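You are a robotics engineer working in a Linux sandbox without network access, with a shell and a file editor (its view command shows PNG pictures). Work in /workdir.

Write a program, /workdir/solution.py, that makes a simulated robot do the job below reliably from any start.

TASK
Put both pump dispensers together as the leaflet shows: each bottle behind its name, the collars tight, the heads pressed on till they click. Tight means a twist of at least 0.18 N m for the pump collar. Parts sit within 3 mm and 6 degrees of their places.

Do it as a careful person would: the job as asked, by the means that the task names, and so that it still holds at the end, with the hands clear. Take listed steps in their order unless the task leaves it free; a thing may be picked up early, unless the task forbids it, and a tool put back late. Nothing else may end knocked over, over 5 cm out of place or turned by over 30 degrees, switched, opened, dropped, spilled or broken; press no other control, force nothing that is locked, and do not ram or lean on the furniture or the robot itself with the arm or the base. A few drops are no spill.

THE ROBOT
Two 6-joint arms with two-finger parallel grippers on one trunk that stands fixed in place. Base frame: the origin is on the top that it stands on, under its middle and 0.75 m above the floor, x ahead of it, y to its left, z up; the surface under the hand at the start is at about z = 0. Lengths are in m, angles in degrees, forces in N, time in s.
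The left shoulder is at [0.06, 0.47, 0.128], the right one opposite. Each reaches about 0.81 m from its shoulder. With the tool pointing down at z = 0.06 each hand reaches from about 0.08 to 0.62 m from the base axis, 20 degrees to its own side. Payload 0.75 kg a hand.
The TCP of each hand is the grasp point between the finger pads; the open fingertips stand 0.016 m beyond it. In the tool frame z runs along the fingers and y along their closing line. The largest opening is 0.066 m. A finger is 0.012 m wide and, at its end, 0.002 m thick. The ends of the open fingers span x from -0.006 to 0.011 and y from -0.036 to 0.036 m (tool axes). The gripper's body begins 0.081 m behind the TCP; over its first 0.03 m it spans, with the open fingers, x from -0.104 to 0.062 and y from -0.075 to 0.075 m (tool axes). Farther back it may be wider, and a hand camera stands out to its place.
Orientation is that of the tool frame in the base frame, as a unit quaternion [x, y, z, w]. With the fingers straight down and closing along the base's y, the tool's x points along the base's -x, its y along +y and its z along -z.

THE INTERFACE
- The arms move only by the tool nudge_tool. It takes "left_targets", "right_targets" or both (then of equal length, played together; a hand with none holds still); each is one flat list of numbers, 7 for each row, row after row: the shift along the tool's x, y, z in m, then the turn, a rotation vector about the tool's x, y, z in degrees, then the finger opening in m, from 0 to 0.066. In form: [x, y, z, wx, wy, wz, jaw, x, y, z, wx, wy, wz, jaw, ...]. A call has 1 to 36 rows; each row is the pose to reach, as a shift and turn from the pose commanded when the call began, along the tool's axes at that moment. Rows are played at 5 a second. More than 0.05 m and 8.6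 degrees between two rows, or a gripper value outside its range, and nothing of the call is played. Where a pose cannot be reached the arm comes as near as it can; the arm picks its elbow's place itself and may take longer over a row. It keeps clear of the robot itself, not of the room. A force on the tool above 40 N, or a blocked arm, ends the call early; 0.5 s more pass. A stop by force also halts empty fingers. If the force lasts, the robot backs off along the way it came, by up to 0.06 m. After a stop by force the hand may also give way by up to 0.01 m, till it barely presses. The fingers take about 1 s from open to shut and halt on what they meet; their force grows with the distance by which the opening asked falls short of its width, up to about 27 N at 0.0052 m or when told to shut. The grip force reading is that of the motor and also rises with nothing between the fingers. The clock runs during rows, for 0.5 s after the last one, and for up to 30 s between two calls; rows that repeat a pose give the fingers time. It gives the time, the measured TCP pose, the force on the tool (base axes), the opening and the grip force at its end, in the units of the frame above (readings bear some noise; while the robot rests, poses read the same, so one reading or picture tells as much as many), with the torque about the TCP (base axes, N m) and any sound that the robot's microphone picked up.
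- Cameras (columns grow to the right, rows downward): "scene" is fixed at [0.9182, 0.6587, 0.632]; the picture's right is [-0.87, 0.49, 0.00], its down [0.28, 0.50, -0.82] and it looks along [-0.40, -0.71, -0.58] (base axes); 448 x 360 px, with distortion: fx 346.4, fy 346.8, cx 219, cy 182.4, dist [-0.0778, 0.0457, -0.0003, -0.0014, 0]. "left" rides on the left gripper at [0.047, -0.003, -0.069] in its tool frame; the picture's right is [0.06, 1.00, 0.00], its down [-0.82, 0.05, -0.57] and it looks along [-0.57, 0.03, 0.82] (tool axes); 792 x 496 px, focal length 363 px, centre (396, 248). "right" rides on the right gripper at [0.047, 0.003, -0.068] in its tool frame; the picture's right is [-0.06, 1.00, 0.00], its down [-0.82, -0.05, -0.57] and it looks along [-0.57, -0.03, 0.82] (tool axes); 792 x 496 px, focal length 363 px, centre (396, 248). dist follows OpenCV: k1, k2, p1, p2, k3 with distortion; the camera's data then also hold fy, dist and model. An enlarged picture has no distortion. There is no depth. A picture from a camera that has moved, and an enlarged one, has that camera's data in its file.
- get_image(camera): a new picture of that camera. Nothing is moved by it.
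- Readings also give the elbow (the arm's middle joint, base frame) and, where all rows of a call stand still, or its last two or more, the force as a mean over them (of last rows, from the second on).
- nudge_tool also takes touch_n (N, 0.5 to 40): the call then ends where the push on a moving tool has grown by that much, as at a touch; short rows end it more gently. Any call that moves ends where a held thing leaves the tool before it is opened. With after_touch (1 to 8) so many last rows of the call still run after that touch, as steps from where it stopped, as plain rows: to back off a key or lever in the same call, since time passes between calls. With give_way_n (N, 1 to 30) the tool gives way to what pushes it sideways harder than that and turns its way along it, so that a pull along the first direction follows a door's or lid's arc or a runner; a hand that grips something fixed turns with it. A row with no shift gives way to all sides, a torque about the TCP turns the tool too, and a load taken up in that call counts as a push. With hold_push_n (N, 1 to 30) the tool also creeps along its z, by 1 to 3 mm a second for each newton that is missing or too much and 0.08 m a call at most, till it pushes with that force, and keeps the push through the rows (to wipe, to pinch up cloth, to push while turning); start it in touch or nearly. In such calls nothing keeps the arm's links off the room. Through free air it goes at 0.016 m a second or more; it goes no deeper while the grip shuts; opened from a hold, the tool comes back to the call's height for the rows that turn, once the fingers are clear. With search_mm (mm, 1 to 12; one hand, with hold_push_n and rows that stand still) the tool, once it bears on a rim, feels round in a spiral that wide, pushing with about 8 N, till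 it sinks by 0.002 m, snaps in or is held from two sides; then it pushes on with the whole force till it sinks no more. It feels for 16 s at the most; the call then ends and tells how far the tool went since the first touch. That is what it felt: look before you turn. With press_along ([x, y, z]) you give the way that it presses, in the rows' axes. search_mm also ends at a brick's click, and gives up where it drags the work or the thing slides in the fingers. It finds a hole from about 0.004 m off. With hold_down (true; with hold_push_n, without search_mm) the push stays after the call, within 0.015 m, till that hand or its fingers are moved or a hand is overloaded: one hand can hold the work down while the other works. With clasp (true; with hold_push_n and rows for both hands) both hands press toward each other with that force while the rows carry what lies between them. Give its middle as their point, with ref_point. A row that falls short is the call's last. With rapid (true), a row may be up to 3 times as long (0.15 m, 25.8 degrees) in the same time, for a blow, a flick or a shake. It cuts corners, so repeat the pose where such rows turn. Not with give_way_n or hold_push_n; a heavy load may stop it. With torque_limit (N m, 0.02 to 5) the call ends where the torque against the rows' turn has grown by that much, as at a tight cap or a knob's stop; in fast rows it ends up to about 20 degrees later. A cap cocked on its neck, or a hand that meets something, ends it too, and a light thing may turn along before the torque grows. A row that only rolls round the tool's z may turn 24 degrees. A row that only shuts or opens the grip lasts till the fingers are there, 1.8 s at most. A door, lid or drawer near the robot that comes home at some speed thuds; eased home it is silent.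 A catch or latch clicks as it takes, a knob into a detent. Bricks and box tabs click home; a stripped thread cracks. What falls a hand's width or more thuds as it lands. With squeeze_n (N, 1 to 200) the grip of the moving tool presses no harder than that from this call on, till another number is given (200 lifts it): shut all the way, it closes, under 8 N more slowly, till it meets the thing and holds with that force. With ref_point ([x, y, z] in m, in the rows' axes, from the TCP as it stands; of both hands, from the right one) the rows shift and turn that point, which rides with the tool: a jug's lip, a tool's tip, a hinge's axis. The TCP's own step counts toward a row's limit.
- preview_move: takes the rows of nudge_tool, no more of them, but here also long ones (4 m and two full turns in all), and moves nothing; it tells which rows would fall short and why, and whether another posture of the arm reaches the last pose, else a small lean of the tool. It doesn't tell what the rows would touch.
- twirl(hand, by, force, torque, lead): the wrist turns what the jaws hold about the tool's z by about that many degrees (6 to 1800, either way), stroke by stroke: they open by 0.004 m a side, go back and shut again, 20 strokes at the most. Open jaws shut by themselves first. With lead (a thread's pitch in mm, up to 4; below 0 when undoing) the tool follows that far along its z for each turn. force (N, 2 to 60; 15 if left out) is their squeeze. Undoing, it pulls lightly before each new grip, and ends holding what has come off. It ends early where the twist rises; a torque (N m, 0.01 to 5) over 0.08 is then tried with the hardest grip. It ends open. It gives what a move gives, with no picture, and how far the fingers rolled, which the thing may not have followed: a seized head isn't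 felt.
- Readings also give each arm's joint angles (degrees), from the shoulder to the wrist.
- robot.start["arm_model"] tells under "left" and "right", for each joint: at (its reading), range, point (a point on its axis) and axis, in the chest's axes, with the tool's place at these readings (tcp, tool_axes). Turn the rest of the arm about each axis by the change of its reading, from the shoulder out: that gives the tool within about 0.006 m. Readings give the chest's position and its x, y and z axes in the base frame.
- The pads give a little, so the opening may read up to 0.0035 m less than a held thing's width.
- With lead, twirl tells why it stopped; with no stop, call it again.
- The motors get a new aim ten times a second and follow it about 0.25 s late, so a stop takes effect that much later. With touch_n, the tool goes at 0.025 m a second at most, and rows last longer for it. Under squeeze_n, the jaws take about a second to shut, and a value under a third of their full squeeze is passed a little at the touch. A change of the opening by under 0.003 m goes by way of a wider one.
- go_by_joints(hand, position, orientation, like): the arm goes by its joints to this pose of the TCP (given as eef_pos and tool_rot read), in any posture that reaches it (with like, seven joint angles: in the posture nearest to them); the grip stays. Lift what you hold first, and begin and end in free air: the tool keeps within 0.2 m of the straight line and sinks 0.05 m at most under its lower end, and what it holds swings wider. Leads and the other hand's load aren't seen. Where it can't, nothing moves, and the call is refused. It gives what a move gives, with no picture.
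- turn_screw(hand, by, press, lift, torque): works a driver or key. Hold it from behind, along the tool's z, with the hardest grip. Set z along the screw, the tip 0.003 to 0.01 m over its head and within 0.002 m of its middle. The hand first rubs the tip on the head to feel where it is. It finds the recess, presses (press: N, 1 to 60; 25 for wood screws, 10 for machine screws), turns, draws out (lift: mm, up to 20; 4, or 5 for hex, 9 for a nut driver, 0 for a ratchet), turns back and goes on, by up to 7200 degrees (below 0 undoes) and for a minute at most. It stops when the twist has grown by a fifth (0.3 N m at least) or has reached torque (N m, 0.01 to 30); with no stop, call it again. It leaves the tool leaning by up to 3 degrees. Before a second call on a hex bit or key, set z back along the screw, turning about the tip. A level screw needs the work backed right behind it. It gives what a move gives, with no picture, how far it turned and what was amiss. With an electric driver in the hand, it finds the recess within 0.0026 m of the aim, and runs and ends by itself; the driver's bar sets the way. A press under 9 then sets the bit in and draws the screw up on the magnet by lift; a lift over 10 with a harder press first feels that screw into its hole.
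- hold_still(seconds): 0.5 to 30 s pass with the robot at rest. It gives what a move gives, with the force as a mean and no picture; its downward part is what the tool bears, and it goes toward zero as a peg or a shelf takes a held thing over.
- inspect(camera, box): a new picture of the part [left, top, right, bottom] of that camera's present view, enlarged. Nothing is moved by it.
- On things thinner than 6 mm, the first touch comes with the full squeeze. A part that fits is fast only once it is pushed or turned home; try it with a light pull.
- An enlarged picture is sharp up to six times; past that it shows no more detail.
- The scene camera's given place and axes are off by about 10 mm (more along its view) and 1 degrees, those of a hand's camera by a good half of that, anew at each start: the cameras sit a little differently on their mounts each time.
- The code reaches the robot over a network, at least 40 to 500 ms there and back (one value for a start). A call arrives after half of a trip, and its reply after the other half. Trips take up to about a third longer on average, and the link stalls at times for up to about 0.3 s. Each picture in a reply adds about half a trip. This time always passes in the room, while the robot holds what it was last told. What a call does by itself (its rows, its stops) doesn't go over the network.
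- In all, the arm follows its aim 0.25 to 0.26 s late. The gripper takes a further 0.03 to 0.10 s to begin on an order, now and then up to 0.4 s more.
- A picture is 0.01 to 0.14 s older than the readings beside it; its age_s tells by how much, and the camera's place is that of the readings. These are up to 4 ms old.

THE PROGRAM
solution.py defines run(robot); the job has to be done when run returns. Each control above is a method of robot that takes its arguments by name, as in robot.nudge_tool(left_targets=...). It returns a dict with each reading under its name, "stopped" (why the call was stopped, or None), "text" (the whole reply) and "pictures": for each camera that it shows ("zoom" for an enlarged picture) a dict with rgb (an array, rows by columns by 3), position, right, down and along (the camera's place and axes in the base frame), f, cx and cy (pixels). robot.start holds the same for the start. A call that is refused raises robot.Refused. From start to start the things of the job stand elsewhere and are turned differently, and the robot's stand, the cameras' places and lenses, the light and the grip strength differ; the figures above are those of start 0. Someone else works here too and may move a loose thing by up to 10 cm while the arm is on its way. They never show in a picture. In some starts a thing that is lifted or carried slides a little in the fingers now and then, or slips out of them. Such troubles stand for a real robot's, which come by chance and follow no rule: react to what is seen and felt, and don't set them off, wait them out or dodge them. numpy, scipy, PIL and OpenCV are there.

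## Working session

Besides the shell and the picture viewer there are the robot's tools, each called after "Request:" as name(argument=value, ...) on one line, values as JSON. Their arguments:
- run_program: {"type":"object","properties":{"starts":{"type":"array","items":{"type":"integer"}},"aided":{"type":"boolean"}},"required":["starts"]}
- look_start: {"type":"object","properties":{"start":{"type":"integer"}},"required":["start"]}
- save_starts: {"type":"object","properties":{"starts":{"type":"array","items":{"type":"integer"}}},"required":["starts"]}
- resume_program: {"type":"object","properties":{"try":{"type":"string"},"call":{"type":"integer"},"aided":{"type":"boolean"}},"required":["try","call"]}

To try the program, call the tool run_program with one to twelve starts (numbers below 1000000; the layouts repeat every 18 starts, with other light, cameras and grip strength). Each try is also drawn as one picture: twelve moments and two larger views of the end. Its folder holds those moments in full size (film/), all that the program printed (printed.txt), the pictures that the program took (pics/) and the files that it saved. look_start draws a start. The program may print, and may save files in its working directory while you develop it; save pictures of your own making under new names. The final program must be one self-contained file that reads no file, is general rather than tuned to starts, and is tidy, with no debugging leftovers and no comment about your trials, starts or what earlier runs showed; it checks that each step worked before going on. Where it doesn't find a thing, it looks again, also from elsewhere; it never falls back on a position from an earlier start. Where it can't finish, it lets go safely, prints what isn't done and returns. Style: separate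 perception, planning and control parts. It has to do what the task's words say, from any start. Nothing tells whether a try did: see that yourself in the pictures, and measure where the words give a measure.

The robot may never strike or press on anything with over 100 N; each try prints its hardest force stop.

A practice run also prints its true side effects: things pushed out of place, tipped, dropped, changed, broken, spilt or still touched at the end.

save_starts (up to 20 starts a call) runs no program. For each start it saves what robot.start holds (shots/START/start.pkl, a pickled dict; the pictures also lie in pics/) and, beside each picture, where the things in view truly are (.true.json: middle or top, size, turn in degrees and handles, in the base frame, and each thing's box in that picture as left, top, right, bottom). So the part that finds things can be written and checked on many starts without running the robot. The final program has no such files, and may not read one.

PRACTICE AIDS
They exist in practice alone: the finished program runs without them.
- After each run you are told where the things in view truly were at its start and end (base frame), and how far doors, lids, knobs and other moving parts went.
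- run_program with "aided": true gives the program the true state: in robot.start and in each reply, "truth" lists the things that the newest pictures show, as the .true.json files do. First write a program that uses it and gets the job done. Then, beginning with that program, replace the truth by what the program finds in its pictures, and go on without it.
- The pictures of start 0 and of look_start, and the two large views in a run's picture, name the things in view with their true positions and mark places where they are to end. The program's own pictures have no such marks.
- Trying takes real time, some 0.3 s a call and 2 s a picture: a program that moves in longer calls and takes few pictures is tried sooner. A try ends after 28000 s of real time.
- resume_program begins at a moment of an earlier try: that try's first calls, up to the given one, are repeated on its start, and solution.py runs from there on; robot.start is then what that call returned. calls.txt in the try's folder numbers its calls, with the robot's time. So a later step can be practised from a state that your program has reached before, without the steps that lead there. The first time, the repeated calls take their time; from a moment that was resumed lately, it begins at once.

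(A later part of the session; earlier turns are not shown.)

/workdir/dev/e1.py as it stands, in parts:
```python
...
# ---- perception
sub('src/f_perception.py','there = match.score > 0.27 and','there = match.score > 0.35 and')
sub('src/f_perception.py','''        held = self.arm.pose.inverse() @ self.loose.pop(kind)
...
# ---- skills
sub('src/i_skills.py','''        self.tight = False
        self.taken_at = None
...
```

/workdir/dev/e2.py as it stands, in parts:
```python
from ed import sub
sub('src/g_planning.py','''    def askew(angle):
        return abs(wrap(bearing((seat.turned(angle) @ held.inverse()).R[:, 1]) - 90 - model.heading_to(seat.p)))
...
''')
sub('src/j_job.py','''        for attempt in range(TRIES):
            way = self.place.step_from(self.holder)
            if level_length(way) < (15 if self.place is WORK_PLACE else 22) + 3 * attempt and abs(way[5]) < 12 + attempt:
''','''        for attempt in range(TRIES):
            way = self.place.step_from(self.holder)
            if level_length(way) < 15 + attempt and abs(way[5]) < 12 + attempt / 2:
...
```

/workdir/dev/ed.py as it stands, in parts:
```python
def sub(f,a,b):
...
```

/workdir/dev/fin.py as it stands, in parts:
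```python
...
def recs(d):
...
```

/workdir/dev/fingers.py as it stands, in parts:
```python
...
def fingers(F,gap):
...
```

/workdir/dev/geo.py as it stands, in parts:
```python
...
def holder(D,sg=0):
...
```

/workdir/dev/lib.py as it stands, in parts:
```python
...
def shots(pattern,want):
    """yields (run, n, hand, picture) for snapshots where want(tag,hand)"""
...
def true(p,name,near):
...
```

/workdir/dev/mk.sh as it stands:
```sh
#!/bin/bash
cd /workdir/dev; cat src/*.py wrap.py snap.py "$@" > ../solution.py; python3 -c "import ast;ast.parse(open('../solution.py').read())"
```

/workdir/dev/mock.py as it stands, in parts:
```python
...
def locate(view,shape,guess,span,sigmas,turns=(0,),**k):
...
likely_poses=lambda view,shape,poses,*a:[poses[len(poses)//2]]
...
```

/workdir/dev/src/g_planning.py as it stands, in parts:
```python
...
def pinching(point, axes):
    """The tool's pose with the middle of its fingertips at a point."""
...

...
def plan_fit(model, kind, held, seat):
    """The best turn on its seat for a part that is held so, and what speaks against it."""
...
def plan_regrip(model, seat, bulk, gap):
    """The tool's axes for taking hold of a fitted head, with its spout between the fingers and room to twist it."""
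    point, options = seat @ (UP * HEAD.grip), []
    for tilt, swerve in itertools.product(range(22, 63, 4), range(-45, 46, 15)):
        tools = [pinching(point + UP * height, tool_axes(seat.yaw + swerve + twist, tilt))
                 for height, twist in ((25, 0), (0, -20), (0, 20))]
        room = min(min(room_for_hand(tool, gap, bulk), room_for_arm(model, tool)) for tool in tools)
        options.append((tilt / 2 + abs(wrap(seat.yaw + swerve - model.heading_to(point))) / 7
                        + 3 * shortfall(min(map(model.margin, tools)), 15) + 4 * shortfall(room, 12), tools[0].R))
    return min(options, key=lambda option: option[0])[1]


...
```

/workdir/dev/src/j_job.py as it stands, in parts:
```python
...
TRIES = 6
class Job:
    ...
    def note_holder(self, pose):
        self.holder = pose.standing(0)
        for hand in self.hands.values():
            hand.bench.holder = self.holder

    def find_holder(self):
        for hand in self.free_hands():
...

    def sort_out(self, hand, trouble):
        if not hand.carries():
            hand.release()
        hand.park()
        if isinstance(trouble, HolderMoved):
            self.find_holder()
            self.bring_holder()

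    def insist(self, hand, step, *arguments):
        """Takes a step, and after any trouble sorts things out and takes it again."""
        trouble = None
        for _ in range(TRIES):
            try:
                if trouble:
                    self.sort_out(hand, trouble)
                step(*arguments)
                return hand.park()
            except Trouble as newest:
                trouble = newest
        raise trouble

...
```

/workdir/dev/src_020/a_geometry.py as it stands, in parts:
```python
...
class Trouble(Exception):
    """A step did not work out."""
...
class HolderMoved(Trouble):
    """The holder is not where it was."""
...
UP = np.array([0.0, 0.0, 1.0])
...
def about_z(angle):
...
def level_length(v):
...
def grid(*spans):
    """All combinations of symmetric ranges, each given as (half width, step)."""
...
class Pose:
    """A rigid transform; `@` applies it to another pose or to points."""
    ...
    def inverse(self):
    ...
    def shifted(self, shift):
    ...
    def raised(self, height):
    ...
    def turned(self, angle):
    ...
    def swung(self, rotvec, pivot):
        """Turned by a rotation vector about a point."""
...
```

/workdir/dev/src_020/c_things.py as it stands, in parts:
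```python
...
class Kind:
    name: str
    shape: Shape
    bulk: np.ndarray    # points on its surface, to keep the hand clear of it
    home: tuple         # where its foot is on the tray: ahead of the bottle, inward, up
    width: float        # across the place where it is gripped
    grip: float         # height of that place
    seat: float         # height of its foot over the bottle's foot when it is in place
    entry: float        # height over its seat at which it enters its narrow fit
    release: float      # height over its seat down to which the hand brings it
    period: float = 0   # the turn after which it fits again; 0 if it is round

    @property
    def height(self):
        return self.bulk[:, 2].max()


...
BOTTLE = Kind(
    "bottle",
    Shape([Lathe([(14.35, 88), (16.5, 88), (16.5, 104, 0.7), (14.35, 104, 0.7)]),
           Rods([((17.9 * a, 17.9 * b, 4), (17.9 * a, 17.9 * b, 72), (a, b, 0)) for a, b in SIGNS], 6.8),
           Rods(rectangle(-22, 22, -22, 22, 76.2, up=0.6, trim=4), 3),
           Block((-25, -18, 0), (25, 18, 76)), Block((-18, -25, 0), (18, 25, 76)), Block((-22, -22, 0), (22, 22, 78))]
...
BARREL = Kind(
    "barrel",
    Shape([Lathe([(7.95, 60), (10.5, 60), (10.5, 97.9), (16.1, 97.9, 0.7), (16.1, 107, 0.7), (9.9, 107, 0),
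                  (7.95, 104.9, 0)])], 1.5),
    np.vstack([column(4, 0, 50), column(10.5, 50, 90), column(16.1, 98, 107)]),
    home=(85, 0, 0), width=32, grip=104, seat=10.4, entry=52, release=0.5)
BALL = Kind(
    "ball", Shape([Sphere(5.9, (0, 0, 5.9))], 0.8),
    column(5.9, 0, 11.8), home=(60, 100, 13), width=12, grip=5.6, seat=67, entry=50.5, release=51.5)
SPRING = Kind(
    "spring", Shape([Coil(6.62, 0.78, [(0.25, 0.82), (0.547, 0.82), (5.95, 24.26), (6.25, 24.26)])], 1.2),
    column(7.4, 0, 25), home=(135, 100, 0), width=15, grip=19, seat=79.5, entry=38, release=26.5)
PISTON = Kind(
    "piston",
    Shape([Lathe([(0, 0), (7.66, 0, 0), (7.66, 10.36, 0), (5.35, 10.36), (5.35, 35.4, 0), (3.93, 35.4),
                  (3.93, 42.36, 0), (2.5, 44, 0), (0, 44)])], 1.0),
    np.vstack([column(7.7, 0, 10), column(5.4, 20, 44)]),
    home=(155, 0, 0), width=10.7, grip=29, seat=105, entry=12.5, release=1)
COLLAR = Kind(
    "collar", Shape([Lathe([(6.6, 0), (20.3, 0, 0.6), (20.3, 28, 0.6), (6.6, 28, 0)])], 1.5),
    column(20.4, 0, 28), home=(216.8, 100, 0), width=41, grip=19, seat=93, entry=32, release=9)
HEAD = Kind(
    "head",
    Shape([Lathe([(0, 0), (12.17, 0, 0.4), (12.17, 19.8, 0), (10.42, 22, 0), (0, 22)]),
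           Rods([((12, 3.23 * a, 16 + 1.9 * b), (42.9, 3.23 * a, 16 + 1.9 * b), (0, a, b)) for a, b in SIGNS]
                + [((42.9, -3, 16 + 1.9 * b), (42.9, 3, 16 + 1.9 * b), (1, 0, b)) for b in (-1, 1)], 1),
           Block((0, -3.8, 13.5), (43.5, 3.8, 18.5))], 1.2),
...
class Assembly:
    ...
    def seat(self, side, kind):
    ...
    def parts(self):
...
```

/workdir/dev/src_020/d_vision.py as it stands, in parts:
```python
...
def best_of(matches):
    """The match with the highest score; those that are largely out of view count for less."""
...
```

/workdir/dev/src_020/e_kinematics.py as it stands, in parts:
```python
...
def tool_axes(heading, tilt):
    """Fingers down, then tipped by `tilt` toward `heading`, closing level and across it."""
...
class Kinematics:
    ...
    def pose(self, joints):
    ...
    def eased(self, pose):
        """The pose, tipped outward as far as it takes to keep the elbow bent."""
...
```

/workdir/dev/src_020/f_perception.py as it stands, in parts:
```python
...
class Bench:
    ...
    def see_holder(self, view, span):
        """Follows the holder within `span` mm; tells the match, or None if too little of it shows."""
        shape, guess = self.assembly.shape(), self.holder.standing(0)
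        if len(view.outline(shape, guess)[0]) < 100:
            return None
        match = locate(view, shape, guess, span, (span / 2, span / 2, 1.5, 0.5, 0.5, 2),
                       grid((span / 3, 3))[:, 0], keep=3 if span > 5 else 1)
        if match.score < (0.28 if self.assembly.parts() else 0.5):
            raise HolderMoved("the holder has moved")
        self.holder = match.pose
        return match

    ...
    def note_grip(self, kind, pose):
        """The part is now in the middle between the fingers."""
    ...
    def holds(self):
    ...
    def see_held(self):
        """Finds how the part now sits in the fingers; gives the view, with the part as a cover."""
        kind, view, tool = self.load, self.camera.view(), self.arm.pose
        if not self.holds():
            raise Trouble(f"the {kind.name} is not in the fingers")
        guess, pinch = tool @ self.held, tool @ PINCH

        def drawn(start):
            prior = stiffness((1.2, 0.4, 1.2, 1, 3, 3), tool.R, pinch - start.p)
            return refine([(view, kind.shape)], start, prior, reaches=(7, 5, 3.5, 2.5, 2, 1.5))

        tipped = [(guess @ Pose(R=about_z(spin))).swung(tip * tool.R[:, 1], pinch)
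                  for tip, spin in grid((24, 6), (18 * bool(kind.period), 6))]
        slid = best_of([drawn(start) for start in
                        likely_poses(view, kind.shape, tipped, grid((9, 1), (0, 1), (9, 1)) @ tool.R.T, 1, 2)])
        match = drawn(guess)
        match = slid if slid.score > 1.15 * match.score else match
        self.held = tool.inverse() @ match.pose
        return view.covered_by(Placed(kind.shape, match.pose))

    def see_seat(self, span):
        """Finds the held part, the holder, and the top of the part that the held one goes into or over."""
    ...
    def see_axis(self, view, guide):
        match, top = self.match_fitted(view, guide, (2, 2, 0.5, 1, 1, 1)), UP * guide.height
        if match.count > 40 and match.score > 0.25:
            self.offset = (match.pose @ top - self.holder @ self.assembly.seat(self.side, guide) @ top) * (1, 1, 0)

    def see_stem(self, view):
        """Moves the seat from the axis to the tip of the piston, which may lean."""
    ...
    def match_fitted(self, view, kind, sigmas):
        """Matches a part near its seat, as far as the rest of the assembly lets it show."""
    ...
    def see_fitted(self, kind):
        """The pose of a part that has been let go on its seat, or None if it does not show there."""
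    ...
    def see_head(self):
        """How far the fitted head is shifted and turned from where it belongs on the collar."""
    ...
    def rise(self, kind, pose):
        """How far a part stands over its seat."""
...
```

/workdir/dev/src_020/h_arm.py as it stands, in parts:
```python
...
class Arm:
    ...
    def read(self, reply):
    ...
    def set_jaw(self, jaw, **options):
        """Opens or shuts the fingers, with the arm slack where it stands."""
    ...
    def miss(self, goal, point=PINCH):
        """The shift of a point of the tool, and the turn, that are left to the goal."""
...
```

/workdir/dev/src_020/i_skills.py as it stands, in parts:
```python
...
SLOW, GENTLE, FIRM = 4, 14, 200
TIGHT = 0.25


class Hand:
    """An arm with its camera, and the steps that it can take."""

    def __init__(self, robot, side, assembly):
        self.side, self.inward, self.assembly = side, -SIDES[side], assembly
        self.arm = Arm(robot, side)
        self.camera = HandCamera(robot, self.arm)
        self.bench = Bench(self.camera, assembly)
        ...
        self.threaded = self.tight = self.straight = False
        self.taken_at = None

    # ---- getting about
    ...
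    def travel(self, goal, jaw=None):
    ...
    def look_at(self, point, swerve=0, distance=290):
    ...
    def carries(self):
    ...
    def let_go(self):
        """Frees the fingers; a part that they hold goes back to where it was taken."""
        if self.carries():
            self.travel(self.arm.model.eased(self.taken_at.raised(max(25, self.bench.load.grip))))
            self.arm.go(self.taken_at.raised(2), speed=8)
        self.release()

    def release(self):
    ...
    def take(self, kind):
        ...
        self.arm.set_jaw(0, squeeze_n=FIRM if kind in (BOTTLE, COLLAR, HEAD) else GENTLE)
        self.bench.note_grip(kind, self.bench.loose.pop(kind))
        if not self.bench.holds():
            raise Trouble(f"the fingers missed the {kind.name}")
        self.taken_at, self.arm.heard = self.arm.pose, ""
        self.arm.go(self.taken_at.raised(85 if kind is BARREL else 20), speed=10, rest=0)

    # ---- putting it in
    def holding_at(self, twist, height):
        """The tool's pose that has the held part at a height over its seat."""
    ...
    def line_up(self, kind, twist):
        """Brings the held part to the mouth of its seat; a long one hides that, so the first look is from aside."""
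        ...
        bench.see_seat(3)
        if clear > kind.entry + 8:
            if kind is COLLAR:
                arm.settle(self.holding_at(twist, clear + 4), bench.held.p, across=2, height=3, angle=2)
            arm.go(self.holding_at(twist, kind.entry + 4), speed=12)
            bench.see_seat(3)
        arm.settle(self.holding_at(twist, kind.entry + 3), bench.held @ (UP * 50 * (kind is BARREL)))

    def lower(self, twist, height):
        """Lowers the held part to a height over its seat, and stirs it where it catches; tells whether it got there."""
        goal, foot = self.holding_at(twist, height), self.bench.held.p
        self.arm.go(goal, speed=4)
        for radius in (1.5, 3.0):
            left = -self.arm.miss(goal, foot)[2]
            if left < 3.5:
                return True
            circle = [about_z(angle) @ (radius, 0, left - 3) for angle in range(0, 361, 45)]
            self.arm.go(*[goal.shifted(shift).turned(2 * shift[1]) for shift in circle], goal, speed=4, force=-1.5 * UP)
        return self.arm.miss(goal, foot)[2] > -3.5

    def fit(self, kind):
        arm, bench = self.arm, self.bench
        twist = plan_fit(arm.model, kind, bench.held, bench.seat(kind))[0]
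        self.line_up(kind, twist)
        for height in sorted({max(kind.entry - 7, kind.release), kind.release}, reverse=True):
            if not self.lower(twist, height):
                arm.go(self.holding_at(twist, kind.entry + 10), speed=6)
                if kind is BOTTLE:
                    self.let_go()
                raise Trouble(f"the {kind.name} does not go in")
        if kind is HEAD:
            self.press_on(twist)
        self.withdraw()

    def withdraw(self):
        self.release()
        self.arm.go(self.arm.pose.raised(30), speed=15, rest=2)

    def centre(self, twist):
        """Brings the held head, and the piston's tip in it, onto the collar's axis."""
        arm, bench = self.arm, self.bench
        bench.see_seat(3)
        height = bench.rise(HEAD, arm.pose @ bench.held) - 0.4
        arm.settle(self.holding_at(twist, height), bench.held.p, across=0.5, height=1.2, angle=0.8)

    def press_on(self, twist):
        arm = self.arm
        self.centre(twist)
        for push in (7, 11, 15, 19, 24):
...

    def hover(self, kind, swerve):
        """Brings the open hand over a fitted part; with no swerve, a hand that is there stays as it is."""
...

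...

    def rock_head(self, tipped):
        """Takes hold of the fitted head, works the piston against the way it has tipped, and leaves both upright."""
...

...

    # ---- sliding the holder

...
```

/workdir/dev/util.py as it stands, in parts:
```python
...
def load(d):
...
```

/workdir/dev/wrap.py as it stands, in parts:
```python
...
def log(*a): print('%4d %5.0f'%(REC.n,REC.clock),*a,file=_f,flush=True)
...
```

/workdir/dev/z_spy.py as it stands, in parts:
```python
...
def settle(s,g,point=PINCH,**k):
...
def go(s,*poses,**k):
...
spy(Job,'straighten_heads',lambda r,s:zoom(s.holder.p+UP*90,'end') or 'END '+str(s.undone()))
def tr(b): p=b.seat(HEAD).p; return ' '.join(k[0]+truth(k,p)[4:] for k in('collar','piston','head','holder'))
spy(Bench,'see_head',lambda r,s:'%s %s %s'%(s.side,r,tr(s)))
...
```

```bash
cd /workdir/dev; cat > t2.py <<'E'
from lib import *
last=None
for d,n,h,p in shots(sys.argv[1],lambda t,h:'see_seat' in t and h.bench.load is COLLAR):
    b=h.bench; o0=b.offset.copy()
    try: v=b.see_held(); b.see_holder(v,20 if (d,h.side)!=last else 3)
    except Trouble: continue
    m=b.match_fitted(v,BARREL,(2,2,.5,1,1,1)); top=UP*BARREL.height
    off=(m.pose@top-b.holder@b.assembly.seat(b.side,BARREL)@top)[:2]
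    if m.count>40 and m.score>.25: b.offset=np.r_[off,0]
    r=b.rise(COLLAR,h.arm.pose@b.held); o=b.offset; b.see_stem(v); t=true(p,'piston',b.seat(HEAD).p)
    if (d,h.side)!=last: print('\n'+d[-2:],h.side[0],o0[:2].round(1),end=' ')
    last=(d,h.side); print('| %d %.2f n%d %.1f %.1f'%(r,m.score,m.count,*off),*(['s %.1f %.1f l%d'%(*(b.offset-o)[:2],t['tilt'] if t else -1)] if r>55 else []),end=' ')
E
timeout 570 python3 t2.py 021 > /tmp/o1 & timeout 570 python3 t2.py '020_start[12]' >/tmp/o2; wait; cat /tmp/o1 /tmp/o2
```

```text
33 r [ 0.1 -0.1] | 78 0.67 n59 0.0 0.3 s 1.6 -2.7 l4 | 56 0.64 n136 -1.0 -0.9 s 1.7 -2.9 l4 | 35 0.71 n96 -0.2 -0.0 
33 l [ 0.2 -0.2] | 77 0.86 n50 0.1 0.0 s 0.0 -1.3 l2 | 59 0.76 n91 0.1 -0.1 s -0.2 0.2 l2 | 37 0.69 n60 0.6 0.0 
39 r [-0.6 -0.6] | 80 0.84 n15 1.2 0.3 s 0.7 0.2 l2 | 60 0.77 n84 0.1 0.0 s -1.2 -0.4 l2 | 37 0.58 n98 -0.2 -0.1 
39 l [ 0.3 -0.1] | 82 0.85 n79 0.0 0.0 s 2.8 0.9 l4 | 58 0.71 n140 -0.0 0.0 s 0.4 2.2 l4 | 35 0.73 n67 -0.2 0.1 
40 r [-1.4 -1.4] | 78 0.74 n37 -3.4 -1.6 s 0.6 -1.2 l4 | 58 0.67 n112 -2.7 -2.0 s 1.6 -1.5 l4 | 35 0.53 n94 -0.5 0.3 
40 l [ 0.1 -0.1] | 77 0.80 n78 0.1 0.0 s 0.9 -1.7 l3 | 59 0.66 n110 -0.1 0.4 s -0.8 -0.2 l3 | 34 0.70 n56 -0.5 1.1 
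42 r [-0.2  0.4] | 76 0.71 n46 -0.2 -0.2 s 2.0 -0.5 l3 | 58 0.67 n129 -0.5 -0.5 s 1.8 -0.0 l3 | 33 0.59 n60 -0.3 0.1 
42 l [ 0.6 -0.1] | 81 0.00 n0 0.6 -0.1 s 0.6 -0.6 l1 | 57 0.37 n42 1.4 -2.2 s 1.9 2.1 l1 | 35 0.23 n57 2.4 1.8 
44 r [-0.   0.1] | 76 0.22 n44 -0.3 -3.1 s -0.4 1.1 l3 | 59 0.22 n83 -3.1 0.1 s -4.7 -1.5 l3 | 34 0.35 n68 0.6 3.3 | 76 0.24 n26 1.1 -2.1 s -1.4 -0.3 l2 | 52 0.72 n105 -0.7 -0.9 | 35 0.64 n93 -0.9 -0.5 
44 l [ 0.3 -0.1] | 76 0.74 n126 0.2 -0.1 s 1.0 1.8 l3 | 60 0.71 n116 0.4 -0.3 s 0.1 2.4 l3 | 35 0.69 n69 -0.3 0.2 
46 r [-0.4 -0.3] | 79 0.75 n41 0.1 -0.2 s -0.0 -0.2 l0 | 55 0.68 n115 -0.1 -0.1 s -0.4 -1.1 l0 | 35 0.76 n73 -0.0 -0.0 
46 l [ 0.5 -0.5] | 80 0.84 n49 0.1 -0.1 s -0.9 -1.6 l2 | 61 0.66 n105 0.2 -0.2 s -0.8 -1.9 l2 | 36 0.66 n103 0.0 -0.0 
48 r [-1.2 -0.3] | 78 0.79 n29 -1.5 -0.5 s 0.9 -0.7 l2 | 58 0.68 n105 -2.5 -0.1 s 1.2 -0.3 l2 | 33 0.72 n69 -1.7 -0.6 
48 l [ 0.1 -0.2] | 80 0.92 n27 0.0 0.0 s -0.3 0.1 l3 | 59 0.89 n49 0.1 -0.1 s -0.6 -0.2 l3 | 36 0.76 n45 -1.1 -0.4 
49 r [-0.5 -0.5] | 79 0.63 n45 0.9 -4.7 s 1.6 -1.1 l8 | 60 0.60 n132 1.1 -2.6 s -1.2 -4.0 l8 | 36 0.77 n97 0.4 -1.1 | 78 0.72 n67 -1.5 -3.8 s 0.6 -0.8 l9 | 61 0.66 n136 -2.8 -2.6 s -1.8 -3.2 l9 | 35 0.76 n104 -2.0 -2.1 
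49 l [ 0.2 -0.2] | 79 0.73 n122 0.1 -0.1 s 0.8 2.3 l4 | 60 0.71 n135 -0.1 0.9 s -0.2 1.3 l4 | 36 0.82 n60 -0.5 1.2 
50 r [-0.6 -0.7] | 76 0.72 n122 0.2 0.1 s 0.2 -2.4 l3 | 57 0.68 n122 -0.0 -0.1 s 0.9 -1.7 l3 | 34 0.73 n90 -0.8 -0.9 
50 l [ 0.6 -0.5] | 83 0.76 n106 0.1 -0.1 s -1.7 -1.0 l3 | 61 0.66 n114 0.5 -0.5 s -2.3 -0.5 l3 | 37 0.73 n81 -0.2 -0.1 
52 r [-0.8 -0.7] | 75 0.70 n108 -1.5 -2.3 s -2.3 0.1 l9 | 59 0.68 n151 -1.4 -2.0 s -1.9 0.7 l9 | 35 0.59 n67 -0.4 -0.2 
52 l [-0.2  0.5] | 75 0.76 n46 0.4 1.9 s 1.1 1.5 l2 | 59 0.79 n66 0.7 2.0 s 0.6 2.2 l2 | 35 0.73 n57 0.2 0.5 
53 r [0.1 0.2] | 77 0.69 n78 -0.9 -1.1 s 1.0 1.3 l3 | 59 0.69 n151 0.2 -0.0 s -1.2 -0.3 l3 | 35 0.67 n64 -0.0 0.2 
53 l [-0.7  0.4] | 80 0.71 n117 0.4 0.0 s 0.7 0.7 l1 | 61 0.76 n138 0.1 0.1 s -0.5 0.7 l1 | 35 0.87 n59 -0.7 0.8 
18 r [-1.7 -1.2] | 76 0.51 n116 -0.6 -1.0 s -0.0 0.8 l3 | 58 0.58 n142 -0.9 -0.6 s -0.2 -0.2 l3 | 36 0.67 n66 -1.2 -0.8 
18 l [0.2 0.9] | 78 0.69 n106 -0.3 2.2 s -0.4 -2.1 l3 | 65 0.64 n128 0.1 1.3 s -0.9 -1.4 l3 | 36 0.67 n82 0.2 1.2 
19 r [-0.1  0. ] | 80 0.68 n124 -0.4 -0.6 s -0.9 0.7 l2 | 59 0.64 n154 0.1 0.0 s -1.3 0.3 l2 | 35 0.67 n73 -0.1 0.1 
19 l [-0.  0.] | 77 0.87 n48 0.2 -0.4 s -0.7 0.7 l1 | 56 0.80 n95 0.1 0.0 s -0.3 1.3 l1 | 37 0.83 n72 -0.1 0.1 
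20 r [ 0.6 -0.2] | 78 0.68 n47 -0.2 0.1 s -0.3 0.7 l2 | 58 0.64 n93 -0.2 -0.1 s 0.4 -1.1 l2 | 36 0.68 n58 -0.1 0.1 
20 l [-0.  0.] | 81 0.95 n28 1.2 -1.8 s -0.4 0.6 l3 | 59 0.73 n109 -0.2 0.2 s 0.3 1.3 l3 | 39 0.74 n101 -0.2 0.2 
21 r [0.3 0.2] | 77 0.29 n8 1.5 -1.4 s 1.4 -1.3 l3 | 60 0.64 n60 -0.2 -1.3 s 1.0 -1.3 l3 | 34 0.66 n53 -0.2 -0.2 
21 l [-0.5  0.4] | 73 0.79 n56 -0.2 1.0 s 0.3 -0.8 l1 | 57 0.72 n93 -0.4 0.5 s -0.4 -0.4 l1 | 35 0.92 n50 -0.4 0.5 
23 r [ 0.  -0.1] | 74 0.84 n78 1.4 0.5 s -0.9 1.3 l9 | 58 0.68 n115 0.4 0.5 s -1.2 -1.3 l9 | 33 0.74 n62 -0.4 -0.0 
23 l [ 1.9 -0.2] | 78 0.82 n29 0.8 1.6 s -1.9 -0.7 l3 | 58 0.82 n68 -0.0 2.0 s -2.3 -1.7 l3 | 36 0.65 n98 0.1 -0.0 
25 r [-0.7 -0.5] | 80 0.72 n26 -1.6 -0.8 s -0.8 -1.3 l2 | 59 0.68 n106 -2.1 -1.3 s 0.2 -1.0 l2 | 34 0.79 n84 -0.8 -0.1 
25 l [ 0.  -0.1] | 76 0.68 n87 1.2 1.7 s 2.0 0.5 l3 | 60 0.73 n132 1.2 1.6 s 0.5 1.9 l3 | 33 0.85 n45 1.3 1.5 
27 r [-0.4  0.5] | 78 0.84 n34 -1.1 0.3 s 0.5 -1.4 l2 | 59 0.72 n98 -0.8 -0.5 s 1.0 -1.4 l2 | 33 0.78 n61 -0.1 0.1 
27 l [ 1.  -0.2] | 76 0.91 n15 -2.6 0.8 s -0.8 0.0 l1 | 57 0.77 n48 -3.4 0.8 s 0.1 1.7 l1 | 33 0.87 n59 -0.7 0.2 
29 r [-0.  0.] | 75 0.79 n45 -1.1 -0.1 s 1.2 -0.2 l2 | 58 0.73 n85 0.2 0.2 s -0.8 -0.7 l2 | 35 0.68 n51 -0.1 0.1 
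29 l [-0.   0.1] | 77 0.86 n52 -1.0 1.7 s 0.7 -2.1 l3 | 56 0.74 n87 -0.3 0.4 s 0.6 -0.4 l3 | 35 0.67 n56 -0.5 0.9 
```

```bash
cd /workdir/dev; python3 - <<'E'
import glob,re,numpy as np,collections
S=collections.defaultdict(list)
for f in glob.glob('/workdir/runs/02[01]*/log.txt'):
    held=None
    for l in open(f):
        m=re.search(r'see_held held (\w+).* sc ([\d.]+) n (\d+).* at \[(.*)\]',l)
        if m: held=m[1]; S['held '+held].append(float(m[2])); S['x '+held].append(float(m[4].split()[0])); S['z '+held].append(float(m[4].split()[2]))
        m=re.search(r'match_fitted guide (\w+).* sc ([\d.]+) n (\d+)',l)
        if m and int(m[3])>40: S['guide '+m[1]+' for '+held].append(float(m[2]))
for k in sorted(S): print(k.ljust(26),len(S[k]),np.percentile(S[k],[0,2,5,25,50,95,100]).round(2))
E
```

```text
guide barrel for ball      93 [0.54 0.54 0.61 0.67 0.72 0.8  0.84]
guide barrel for collar    124 [0.22 0.29 0.54 0.67 0.71 0.86 0.92]
guide barrel for piston    88 [0.53 0.62 0.64 0.69 0.72 0.79 0.79]
guide barrel for spring    88 [0.56 0.59 0.61 0.68 0.72 0.78 0.81]
guide bottle for seal      92 [0.5  0.54 0.59 0.65 0.69 0.77 0.79]
guide collar for head      1377 [0.42 0.53 0.55 0.6  0.63 0.73 0.82]
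guide seal for barrel      128 [0.4  0.49 0.5  0.6  0.66 0.77 0.82]
held ball                  93 [0.48 0.55 0.6  0.75 0.82 0.94 0.97]
held barrel                138 [0.53 0.63 0.64 0.68 0.7  0.76 0.82]
held bottle                92 [0.57 0.59 0.62 0.65 0.72 0.83 0.87]
held collar                138 [0.49 0.54 0.56 0.62 0.67 0.78 0.81]
held head                  736 [0.64 0.71 0.73 0.79 0.81 0.86 0.88]
held piston                88 [0.53 0.57 0.58 0.63 0.66 0.77 0.8 ]
held seal                  92 [0.59 0.61 0.62 0.68 0.72 0.83 0.85]
held spring                88 [0.4  0.43 0.44 0.52 0.55 0.67 0.73]
x ball                     93 [ 1.09  1.34  1.78  2.91  3.44  4.67 14.78]
x barrel                   138 [1.45 1.64 1.88 2.6  3.24 4.53 4.92]
x bottle                   92 [1.99 2.19 2.28 2.62 2.95 4.07 4.23]
x collar                   138 [0.86 1.51 1.87 2.5  3.04 4.78 4.99]
x head                     736 [-0.44  1.16  1.6   2.38  2.77  4.01  4.96]
x piston                   88 [0.67 0.88 1.12 1.94 2.58 3.9  4.07]
x seal                     92 [1.16 1.19 1.35 2.1  3.06 4.34 5.97]
x spring                   88 [1.08 1.27 1.56 2.09 2.86 4.58 5.74]
z ball                     93 [10.05 10.69 11.18 12.39 13.02 14.78 19.97]
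z barrel                   138 [11.52 11.66 12.05 12.82 13.08 14.22 16.6 ]
z bottle                   92 [10.01 10.25 11.33 12.29 12.84 13.57 14.38]
z collar                   138 [11.47 11.75 11.98 12.41 12.96 13.78 14.11]
z head                     736 [10.77 12.03 12.28 12.98 13.59 15.36 16.62]
z piston                   88 [12.38 12.46 12.53 13.12 13.47 15.1  15.83]
z seal                     92 [12.16 12.27 12.5  13.   13.4  14.39 15.42]
z spring                   88 [ 9.86 11.27 11.74 12.44 12.86 14.81 15.59]
```

```bash
cd /workdir/dev; python3 -c "import mujoco" 2>&1 | tail -1; cat > sp2.py <<'E'
import sys; args=sys.argv[1:]; sys.argv=['x']
from fin import recs
import glob,numpy as np,re
for key in args[1:]:
    d=f'/workdir/runs/{args[0]}_start{key[:-1]}'; sg=-1 if key[-1]=='r' else 1
    T={r[0]+1:r[4]['truth'] for r in recs(d) if r[4].get('truth')}
    def f(n,k):
        t=[t for t in T.get(n,[]) if k in t['name'] and t['centre'][2]>.07 and 0<sg*(t['centre'][1]+.005)<.1]
        return str(t[0]['tilt']) if t else '-'
    out=key; pend=[]
    for l in open(d+'/log.txt'):
        w=l.split()
        if len(w)>2 and w[2] in('MID','HELD'): pend.append((int(w[0]),w[2][0]))
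        if len(w)>2 and w[2]=='REPORT':
            if w[3][0]==key[-1] and w[4]!='wait':
                if w[4]!='late': out+=' | '+w[4]
                for n,t in pend+[(int(w[0]),'')]: out+=' %ss%sp%s'%(t,f(n,'spring'),f(n,'piston'))
            pend=[]
    print(out)
E
python3 sp2.py 021 33r 39r 39l 40r 52r 53l 44r 44l 46r 48r 50r 46l
```

```text
33r s3p6 | stayS Ms3p4 Hs-p- s3p6 s3p6 | plain Hs-p- s3p6 s3p6 | twistS Ms3p3 Hs2p2 s3p6 s3p6 | liftS Ms2p1 Hs-p- s3p5 s3p5 | tip Ms3p1 Hs3p1 s3p6 s3p6 | mirrorstayS Ms3p8 Hs1p5 s3p6 s3p6 | mirror Ms3p7 Hs0p1 s3p3 s3p3 | mirrorpress Ms2p7 Hs0p2 s3p3 s3p3
39r s-p5 | plain Hs-p2 s-p6 s-p6 | twistS Ms-p6 Hs-p4 s-p5 s-p5 | mirrorstay Ms-p7 Hs-p5 s-p6 s-p6 | liftS Ms-p3 Hs-p2 s-p6 s-p6 | tip Ms-p2 Hs-p1 s-p5 s-p5 | mirrorS Ms-p8 Hs-p1 s-p6 s-p5 | mirrorpress Ms-p9 Hs-p4 s-p4 s-p4 | stayS Ms-p4 Hs-p- s-p6 s-p6
39l s4p5 | liftS Ms4p1 Hs-p- s4p5 s4p8 | mirror Ms3p6 Hs3p1 s4p4 s4p5 | mirrorstay Ms4p6 Hs3p3 s4p4 s4p4 | plain Hs-p- s4p5 s4p6 | twistS Ms3p2 Hs3p0 s4p6 s4p7 | mirrorpress Ms4p7 Hs1p2 s4p8 s4p8 | stayS Ms5p2 Hs-p- s4p5 s4p6 | tip Ms4p0 Hs4p2 s4p7 s4p7
40r s4p7 | twistS Ms3p5 Hs2p2 s4p7 s4p7 | liftS Ms4p1 Hs-p- s3p5 s3p6 | plain Hs-p- s3p7 s3p7 | mirrorpressS Ms3p8 Hs1p4 s3p7 s3p7 | mirrorstayS Ms3p9 Hs2p5 s3p7 s3p7 | stay Ms3p5 Hs-p- s3p5 s3p5 | tipS Ms3p1 Hs3p1 s3p7 s3p7 | mirror Ms3p8 Hs1p3 s3p7 s3p7
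52r s3p3 | twistS Ms3p3 Hs3p1 s3p9 s3p9 | mirrorstay Ms3p6 Hs2p3 s3p3 s3p3 | tip Ms3p2 Hs3p2 s3p9 s3p9 | mirrorpressS Ms2p5 Hs1p1 s3p9 s3p9 | mirrorS Ms3p6 Hs1p1 s3p9 s3p9 | stay Ms3p2 Hs-p- s3p8 s3p9 | plain Hs3p3 s3p9 s3p9 | lift Ms3p2 Hs2p2 s3p3 s3p3
53l s4p4 | mirrorS Ms3p5 Hs2p2 s4p8 s4p8 | mirrorstayS Ms3p5 Hs2p1 s3p5 s3p6 | tipS Ms4p1 Hs3p3 s3p8 s3p8 | lift Ms3p2 Hs-p- s3p3 s3p3 | mirrorpress Ms3p5 Hs2p2 s3p3 s3p3 | twistS Ms3p1 Hs3p1 s3p8 s3p8 | plainS Hs3p2 s3p8 s3p8 | stay Ms3p2 Hs-p- s3p3 s3p3
44r s3p4 | mirrorpressS Ms2p5 Hs3p3 s2p2 s2p2 | twistS Ms2p4 Hs2p3 s2p2 s2p2 | liftS Ms2p2 Hs-p- s1p1 s1p1 | plainS Hs-p- s2p9 s3p9 | tip Ms3p2 Hs2p2 s2p6 s2p8 | mirrorstayS Ms1p5 Hs2p2 s1p1 s1p1 | stayS Ms2p1 Hs-p- s1p1 s2p2 | mirrorS Ms1p5 Hs2p2 s2p2 s2p2
44l s3p3 | lift Ms3p1 Hs-p- s3p3 s3p3 | twist Ms3p4 Hs3p2 s3p4 s3p4 | mirrorpress Ms3p6 Hs2p1 s3p3 s3p3 | stay Ms3p2 Hs-p- s3p3 s3p3 | mirror Ms2p5 Hs2p0 s3p3 s3p3 | tipS Ms3p1 Hs3p2 s3p7 s3p8 | mirrorstay Ms2p5 Hs2p2 s3p3 s3p3 | plainS Hs-p- s3p8 s3p8
46r s0p0 | mirrorpress Ms1p9 Hs2p3 s0p0 s0p0 | stay Ms2p4 Hs-p- s2p2 s1p1 | tip Ms2p1 Hs1p1 s1p1 s1p1 | plain Hs2p1 s2p6 s2p6 | twist Ms2p5 Hs2p2 s2p2 s1p1 | lift Ms1p1 Hs-p- s1p1 s1p1 | mirror Ms2p7 Hs1p1 s1p1 s1p1 | mirrorstay Ms2p8 Hs1p4 s2p2 s2p2
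48r s2p2 | stay Ms1p4 Hs-p- s1p1 s1p1 | tip Ms2p0 Hs1p1 s1p1 s1p1 | liftS Ms1p1 Hs0p1 s1p1 s1p1 | mirrorS Ms1p6 Hs1p1 s2p2 s1p1 | mirrorstayS Ms1p7 Hs1p3 s2p2 s1p1 | twistS Ms2p4 Hs2p2 s2p2 s1p1 | mirrorpress Ms1p6 Hs2p3 s2p2 s1p1 | plain Hs2p1 s2p8 s2p8
50r s1p1 | twist Ms2p5 Hs2p4 s2p2 s2p2 | plain Hs2p1 s1p4 s2p4 | liftS Ms2p2 Hs-p- s2p2 s2p2 | tipS Ms2p1 Hs1p1 s1p1 s1p1 | mirror Ms2p8 Hs2p1 s1p1 s1p1 | mirrorstayS Ms1p9 Hs2p6 s2p2 s2p2 | stay Ms1p5 Hs-p- s1p1 s1p1 | mirrorpress Ms1p8 Hs2p4 s2p2 s2p2
46l s1p1 | tip Ms2p1 Hs1p1 s1p1 s1p1 | twist Ms3p4 Hs2p2 s1p1 s1p1 | mirrorstay Ms1p8 Hs1p4 s1p1 s1p1 | lift Ms1p3 Hs2p1 s2p2 s1p1 | plainS Hs-p- s2p2 s2p2 | mirrorpressS Ms1p10 Hs2p4 s2p3 s2p2 | stayS Ms1p6 Hs1p4 s1p1 s1p1 | mirror Ms1p8 Hs2p2 s2p2 s2p2
```

```bash
cd /workdir/dev; cp -r src src_021; cat ed.py; cat > /tmp/e.py <<'E'
import sys; sys.path.insert(0,'/workdir/dev')
from ed import sub
sub('f_perception','''        match = locate(view, shape, guess, span, (span / 2, span / 2, 1.5, 0.5, 0.5, 2),
                       grid((span / 3, 3))[:, 0], keep=3 if span > 5 else 1)
        if match.score < (0.28 if self.assembly.parts() else 0.5):
            raise HolderMoved("the holder has moved")
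''','''        turns, least = grid((span / 3, 3))[:, 0], 0.28 if self.assembly.parts() else 0.5
        match = locate(view, shape, guess, span, (span / 2, span / 2, 1.5, 0.5, 0.5, 2), turns, keep=3 if span > 5 else 1)
        if match.score < 1.2 * least:
            match = best_of([match, locate(view, shape, guess, max(span, 10), (10, 10, 5, 2, 2, 2), turns, keep=5)])
        if match.score < least:
            raise HolderMoved("the holder has moved")
''')
sub('f_perception','''        tipped = [(guess @ Pose(R=about_z(spin))).swung(tip * tool.R[:, 1], pinch)
                  for tip, spin in grid((24, 6), (18 * bool(kind.period), 6))]
        slid = best_of([drawn(start) for start in
                        likely_poses(view, kind.shape, tipped, grid((9, 1), (0, 1), (9, 1)) @ tool.R.T, 1, 2)])
''','''        most_tip, most_slide = (0, 4) if kind is BALL else (24, 9)
        tipped = [(guess @ Pose(R=about_z(spin))).swung(tip * tool.R[:, 1], pinch)
                  for tip, spin in grid((most_tip, 6), (18 * bool(kind.period), 6))]
        slides = grid((most_slide, 1), (0, 1), (most_slide, 1)) @ tool.R.T
        slid = best_of([drawn(start) for start in likely_poses(view, kind.shape, tipped, slides, 1, 2)])
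''')
sub('f_perception','match.count > 40 and match.score > 0.25','match.count > 40 and match.score > 0.39')
sub('g_planning','''with its spout between the fingers and room to twist it."""''','''with its spout between the fingers."""''')
sub('g_planning','''        tools = [pinching(point + UP * height, tool_axes(seat.yaw + swerve + twist, tilt))
                 for height, twist in ((25, 0), (0, -20), (0, 20))]
''','''        tools = [pinching(point + UP * height, tool_axes(seat.yaw + swerve, tilt + rock))
                 for height, rock in ((25, 0), (0, 0), (0, 9))]
''')
sub('i_skills','''TIGHT = 0.25
''','''TIGHT = 0.25

# The spout's weight tends to tip the piston over on its spring. These are ways to rock it away from the spout:
# each step gives the push in N, the lean, the pivot's height over the piston's foot, and the lift.
ROCKINGS = (((0, 0, 0, 2), (0, 3, 38, 2), (3, 3, 38, 0), (1, 1.5, 0, 0)),
            ((2, 5, 0, 0), (1, 3, 0, 0)),
            ((1, 9, 0, 0), (1, 5, 0, 0)),
            ((4, 4, 0, 0), (4, 9, 0, 0), (1, 2, 0, 0)))
''')
sub('i_skills','''        self.taken_at = None
''','''        self.taken_from = None
        self.rockings = 0
''')
sub('i_skills','''            self.travel(self.arm.model.eased(self.taken_at.raised(max(25, self.bench.load.grip))))
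            self.arm.go(self.taken_at.raised(2), speed=8)
''','''            tool = self.taken_from @ self.bench.held.inverse()
            above = tool.raised(self.bench.load.lift)
            self.travel(above)
            self.arm.settle(above, self.bench.held.p, across=1.5, height=3, angle=2, tries=4)
            self.arm.go(tool.raised(1), speed=6)
            self.arm.settle(tool.raised(0.5), self.bench.held.p, across=1, angle=2, tries=4)
''')
sub('i_skills','''        self.bench.note_grip(kind, self.bench.loose.pop(kind))
        if not self.bench.holds():
            raise Trouble(f"the fingers missed the {kind.name}")
        self.taken_at, self.arm.heard = self.arm.pose, ""
        self.arm.go(self.taken_at.raised(85 if kind is BARREL else 20), speed=10, rest=0)
''','''        self.taken_from, self.arm.heard = self.bench.loose.pop(kind), ""
        self.bench.note_grip(kind, self.taken_from)
        if not self.bench.holds():
            raise Trouble(f"the fingers missed the {kind.name}")
        self.arm.go(self.arm.pose.raised(kind.lift), speed=10, rest=0)
''')
sub('c_things','''    period: float = 0   # the turn after which it fits again; 0 if it is round
''','''    period: float = 0   # the turn after which it fits again; 0 if it is round
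    lift: float = 20    # how far it has to rise to be clear of its stand
''')
sub('c_things','entry=52, release=0.5)','entry=52, release=0.5, lift=85)')
sub('i_skills','''        if clear > kind.entry + 8:
            if kind is COLLAR:
                arm.settle(self.holding_at(twist, clear + 4), bench.held.p, across=2, height=3, angle=2)
            arm.go''','''        if kind is COLLAR:
            arm.settle(self.holding_at(twist, clear + 4), bench.held.p, across=1.2, height=3, angle=2)
            self.lower(twist, clear - 12)
        if clear > kind.entry + 8:
            arm.go''')
s=open('/workdir/dev/src/i_skills.py').read()
a=s.index('    def lower('); b=s.index('    def hover(')
s=s[:a]+'''    def lower(self, twist, height):
        """Lowers the held part to a height over its seat, and stirs it where it catches."""
        arm, kind, foot, goal = self.arm, self.bench.load, self.bench.held.p, self.holding_at(twist, height)
        arm.go(goal, speed=4)
        for radius in (1.5, 3.0):
            left = -arm.miss(goal, foot)[2]
            if left > 3.5:
                circle = [about_z(angle) @ (radius, 0, left - 3) for angle in range(0, 361, 45)]
                arm.go(*[goal.shifted(shift).turned(2 * shift[1]) for shift in circle], goal, speed=4, force=-1.5 * UP)
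        if -arm.miss(goal, foot)[2] > 3.5:
            arm.go(self.holding_at(twist, max(height, kind.entry) + 15), speed=6)
            if kind is BOTTLE:
                self.let_go()
            raise Trouble(f"the {kind.name} does not go in")

    def leaning_back(self, twist, height, lean, pivot):
        """As holding_at, with the part leaning away from the spout's side, about a point."""
        return self.holding_at(twist, height).swung(-lean * self.bench.seat(HEAD).R[:, 1], pivot)

    def fit(self, kind):
        twist = plan_fit(self.arm.model, kind, self.bench.held, self.bench.seat(kind))[0]
        self.line_up(kind, twist)
        for height in sorted({max(kind.entry - 7, kind.release), kind.release}, reverse=True):
            self.lower(twist, height)
        if kind is SPRING:
            self.prop_spring(twist)
        if kind is HEAD:
            self.press_on()
            self.rock(ROCKINGS[0])
        self.withdraw()

    def withdraw(self):
        self.release()
        self.arm.go(self.arm.pose.raised(30), speed=15, rest=2)

    def prop_spring(self, twist):
        """Sets the spring's foot against the bore on the spout's side, so that it cannot lean that way later."""
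        seat = self.bench.seat(SPRING)
        goal = self.leaning_back(twist, SPRING.release, 2, seat.p + UP * SPRING.release).shifted(1.3 * seat.R[:, 0])
        self.arm.settle(goal, self.bench.held.p, across=0.5, height=1.5, tries=4)

    def press_on(self):
        """Brings the head, with the piston's tip in it, onto the collar's axis, and presses ever harder till it clicks."""
        arm, bench = self.arm, self.bench
        bench.see_seat(3)
        height = bench.rise(HEAD, arm.pose @ bench.held) - 0.4
        arm.settle(self.holding_at(0, height), bench.held.p, across=0.5, angle=0.8)
        for push in (7, 11, 15, 19, 24):
            try:
                arm.go(self.holding_at(0, 2), force=-push * UP, rest=3)
            finally:
                if "snap" in arm.heard or "click" in arm.heard:
                    self.fitted.append(HEAD)
            if HEAD in self.fitted:
                return arm.go(self.holding_at(0, 0), force=-UP)
        arm.go(self.holding_at(0, HEAD.entry + 10), speed=6)
        raise Trouble("the head does not click")

    def rock(self, steps):
        arm, bench = self.arm, self.bench
        bench.see_seat(3)
        height = bench.rise(HEAD, arm.pose @ bench.held)
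        for push, lean, pivot, lift in steps:
            arm.go(self.leaning_back(0, height + lift, lean, bench.seat(PISTON).p + UP * pivot),
                   speed=3, force=-push * UP, rest=2)
        bench.see_seat(3)
        arm.settle(self.leaning_back(0, height - 0.4, steps[-1][1], bench.seat(PISTON).p), bench.held.p,
                   across=0.5, angle=0.8, tries=6)

'''+s[b:]
a=s.index('    def rock_head('); b=s.index('    # ---- sliding the holder')
s=s[:a]+'''    def take_fitted_head(self):
        arm, bench, gap = self.arm, self.bench, HEAD.width + 24
        seat, bulk = bench.seat(HEAD), bench.bulk()
        axes = plan_regrip(arm.model, seat, bulk[level_length(bulk - seat.p) > 46], gap)
        self.travel(pinching(seat @ (UP * HEAD.grip), axes).raised(25), gap)
        pose = bench.see_fitted(HEAD)
        if not pose:
            raise Trouble("the head does not show between the fingers")
        grip = pinching(pose @ (UP * HEAD.grip), axes)
        arm.go(grip.raised(20), grip.raised(1), speed=15)
        arm.settle(grip, across=1.2, height=1.5, angle=1.5, tries=3)
        arm.set_jaw(0, squeeze_n=FIRM)
        bench.note_grip(HEAD, pose)

    def straighten(self):
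        """Looks whether the head stands straight, and rocks it upright if it does not."""
        self.look_at(self.bench.seat(COLLAR) @ (UP * COLLAR.height), distance=190)
        flaw = self.bench.see_head()
        worst = max(level_length(flaw) / 2, level_length(flaw[3:]) / 3, abs(flaw[5]) / 3.5)
        self.straight = worst < 1 + 0.05 * self.rockings
        if not self.straight:
            self.rockings += 1
            self.take_fitted_head()
            self.rock(ROCKINGS[(self.rockings - 1) % len(ROCKINGS)])
            self.withdraw()

'''+s[b:]
open('/workdir/dev/src/i_skills.py','w').write(s)
sub('j_job','''        for hand in self.hands.values():
            if HEAD in hand.fitted:
                self.insist(hand, hand.straighten)
''','''        """Goes from head to head, till both are found straight in the same round."""
        hands = [hand for hand in self.hands.values() if HEAD in hand.fitted]
        for hand in hands:
            self.insist(hand, hand.size_up_holder)
        for _ in range(2 * TRIES):
            for hand in hands:
                self.insist(hand, hand.straighten)
            if all(hand.straight for hand in hands):
                return
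''')
sub('j_job','''    def sort_out(self, hand, trouble):
        if not hand.carries():
            hand.release()
''','''    def sort_out(self, hand, trouble, afresh):
        if afresh or not hand.carries():
            hand.let_go()
''')
sub('j_job','''        for _ in range(TRIES):
            try:
                if trouble:
                    self.sort_out(hand, trouble)
''','''        for attempt in range(TRIES):
            try:
                if trouble:
                    self.sort_out(hand, trouble, afresh=attempt == TRIES // 2)
''')
E
python3 /tmp/e.py; python3 - <<'E'
s=open('/workdir/dev/z_spy.py').read()
s=s.replace("for k in('collar','piston','head','holder'))","for k in('collar','spring','piston','head'))")
open('/workdir/dev/z_spy.py','w').write(s)
E
cat mock.py; ./mk.sh z_spy.py; X=600 timeout 550 python3 mock.py 0 | tail -3; grep -c Traceback /tmp/mock/log.txt; grep TROUBLE /tmp/mock/log.txt | head; tail -3 /tmp/mock/log.txt
```

```text
def sub(f,a,b):
    f=f if f.startswith('/') else '/workdir/dev/'+f
    s=open(f).read(); assert s.count(a)==1,(f,s.count(a),a); open(f,'w').write(s.replace(a,b))
# smoke test: kinematic robot, stale pictures, matches echo their guess
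import os,sys,pickle
os.environ['OMP_NUM_THREADS']=os.environ['OPENBLAS_NUM_THREADS']='1'
os.makedirs('/tmp/mock',exist_ok=True); os.chdir('/tmp/mock')
exec(compile(open('/workdir/solution.py').read(),'/workdir/solution.py','exec'))
_refine=refine
def refine(sights,pose,prior,anchor=None,reaches=()):
    m=_refine(sights,pose,prior,anchor,(2,)); return Match(anchor or pose,0.9,200,stiffness([.3]*6))
_loc=locate
def locate(view,shape,guess,span,sigmas,turns=(0,),**k):
    if span==60: guess=Pose((float(os.environ.get("X",450)),-10,0),about_z(10))
    return Match(guess,0.9,200,stiffness([.3]*6))
likely_poses=lambda view,shape,poses,*a:[poses[len(poses)//2]]
_sh=Bench.see_head; _K=[0]
def sh(s): _K[0]+=1; return _sh(s)*0+np.array([3,0,0,0,6,0])*(_K[0]%2)
Bench.see_head=sh
class Mock:
    class Refused(Exception): pass
    def __init__(s,n):
        s.start=pickle.load(open(f'/workdir/shots/{n}/start.pkl','rb')); s.A={h:Arm(s,h) for h in SIDES}; s.q={h:a.joints for h,a in s.A.items()}; s.cmd={}; s.gap={h:.066 for h in SIDES}; s.t=0
        s.m={h:a.pose.inverse()@eye_of(s.start['pictures'][h]) for h,a in s.A.items()}
    def to(s,h,p):
        a=s.A[h]; c=a.nominal.joints(p); assert np.linalg.norm(a.nominal.pose(c).p-p.p)<.1,'unreachable'
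        s.q[h]=np.clip(s.q[h],c+a.lag(c,1),c+a.lag(c,-1))
    def reply(s):
        r=dict(s.start,pictures={},text='',stopped=None,clock=s.t)
        for h,q in s.q.items():
            p=s.A[h].nominal.pose(q); m=-SIDES[h]
            r.update({h+'_eef_pos':p.p/1000,h+'_tool_rot':Rotation.from_matrix(p.R).as_quat(),h+'_joint angles':np.insert(q*[m,1,1,m,1,m],2,0),h+'_finger_gap':s.gap[h]})
        return r
    def go_by_joints(s,hand,position,orientation):
        s.cmd[hand]=Pose(np.array(position)*1000,Rotation.from_quat(orientation).as_matrix()); s.to(hand,s.cmd[hand]); return s.reply()
    def nudge_tool(s,**kw):
        for h in SIDES:
            if h+'_targets' in kw:
                if h not in s.cmd: a=JOBS[-1].hands[h].arm; s.cmd[h]=a.nominal.pose(a.aim)
                rows=np.reshape(kw[h+'_targets'],(-1,7)); assert 0<len(rows)<=36; c=s.cmd[h]; s.t+=len(rows)*.2+.6
                for x in rows:
                    p=c@Pose(x[:3]*1000,turn(x[3:6])); d=p.step_from(s.cmd[h]); assert np.linalg.norm(d[:3])<50 and np.linalg.norm(d[3:])<8.6 and 0<=x[6]<=.066,d
                    s.cmd[h]=p; s.to(h,p); s.gap[h]=x[6]
                f=sys._getframe()
                while f and 'kind' not in f.f_locals and 'handle' not in f.f_locals and 'tipped' not in f.f_locals: f=f.f_back
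                if x[6]==0: s.gap[h]=((f.f_locals.get('handle') or f.f_locals.get('kind',HEAD)).width-1 if f else 6)/1000
        if 'torque_limit' in kw:
            s.k=getattr(s,'k',0)+1
            if s.k%3!=1: return dict(s.reply(),stopped='torque',text='the commanded pose is now')
        if any(f.name=='press_on' for f in traceback.extract_stack()): return dict(s.reply(),text='heard: snap')
        return s.reply()
    def hold_still(s,seconds): return s.reply()
    def get_image(s,camera):
        p=s.start['pictures'][camera]
        if camera!='scene': e=s.A[camera].nominal.pose(s.q[camera])@s.m[camera]; p=dict(p,position=e.p/1000,right=e.R[:,0],down=e.R[:,1],along=e.R[:,2])
        return dict(pictures={camera:p},text='',stopped=None)
    def inspect(s,camera,box): return dict(pictures={'zoom':s.get_image(camera)['pictures'][camera]},text='',stopped=None)
run(Mock(int(sys.argv[1]) if sys.argv[1:] else 3)); print(''.join(open('log.txt').readlines()[-12:]))
 464   613 straighten_heads END [] 2.4s
 464   613 cpu 17.585174749

0
 313   394 TROUBLE a move was stopped (torque)
 319   407 TROUBLE a move was stopped (torque)
 353   464 TROUBLE a move was stopped (torque)
 359   480 TROUBLE a move was stopped (torque)
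 461   610 see_head left [0. 0. 0. 0. 0. 0.] c s p h 
 464   613 straighten_heads END [] 2.4s
 464   613 cpu 17.585174749Traceback (most recent call last):
  File "/tmp/e.py", line 3, in <module>
    sub('f_perception','''        match = locate(view, shape, guess, span, (span / 2, span / 2, 1.5, 0.5, 0.5, 2),
    ~~~^^^^^^^^^^^^^^^^^^^^^^^^^^^^^^^^^^^^^^^^^^^^^^^^^^^^^^^^^^^^^^^^^^^^^^^^^^^^^^^^^^^^^^^^^^^^^^^^^^^^^^^^^^^
                           grid((span / 3, 3))[:, 0], keep=3 if span > 5 else 1)
                           ^^^^^^^^^^^^^^^^^^^^^^^^^^^^^^^^^^^^^^^^^^^^^^^^^^^^^
    ...<7 lines>...
                raise HolderMoved("the holder has moved")
                ^^^^^^^^^^^^^^^^^^^^^^^^^^^^^^^^^^^^^^^^^
    ''')
    ^^^^
  File "/workdir/dev/ed.py", line 3, in sub
    s=open(f).read(); assert s.count(a)==1,(f,s.count(a),a); open(f,'w').write(s.replace(a,b))
      ~~~~^^^
FileNotFoundError: [Errno 2] No such file or directory: '/workdir/dev/f_perception'
```

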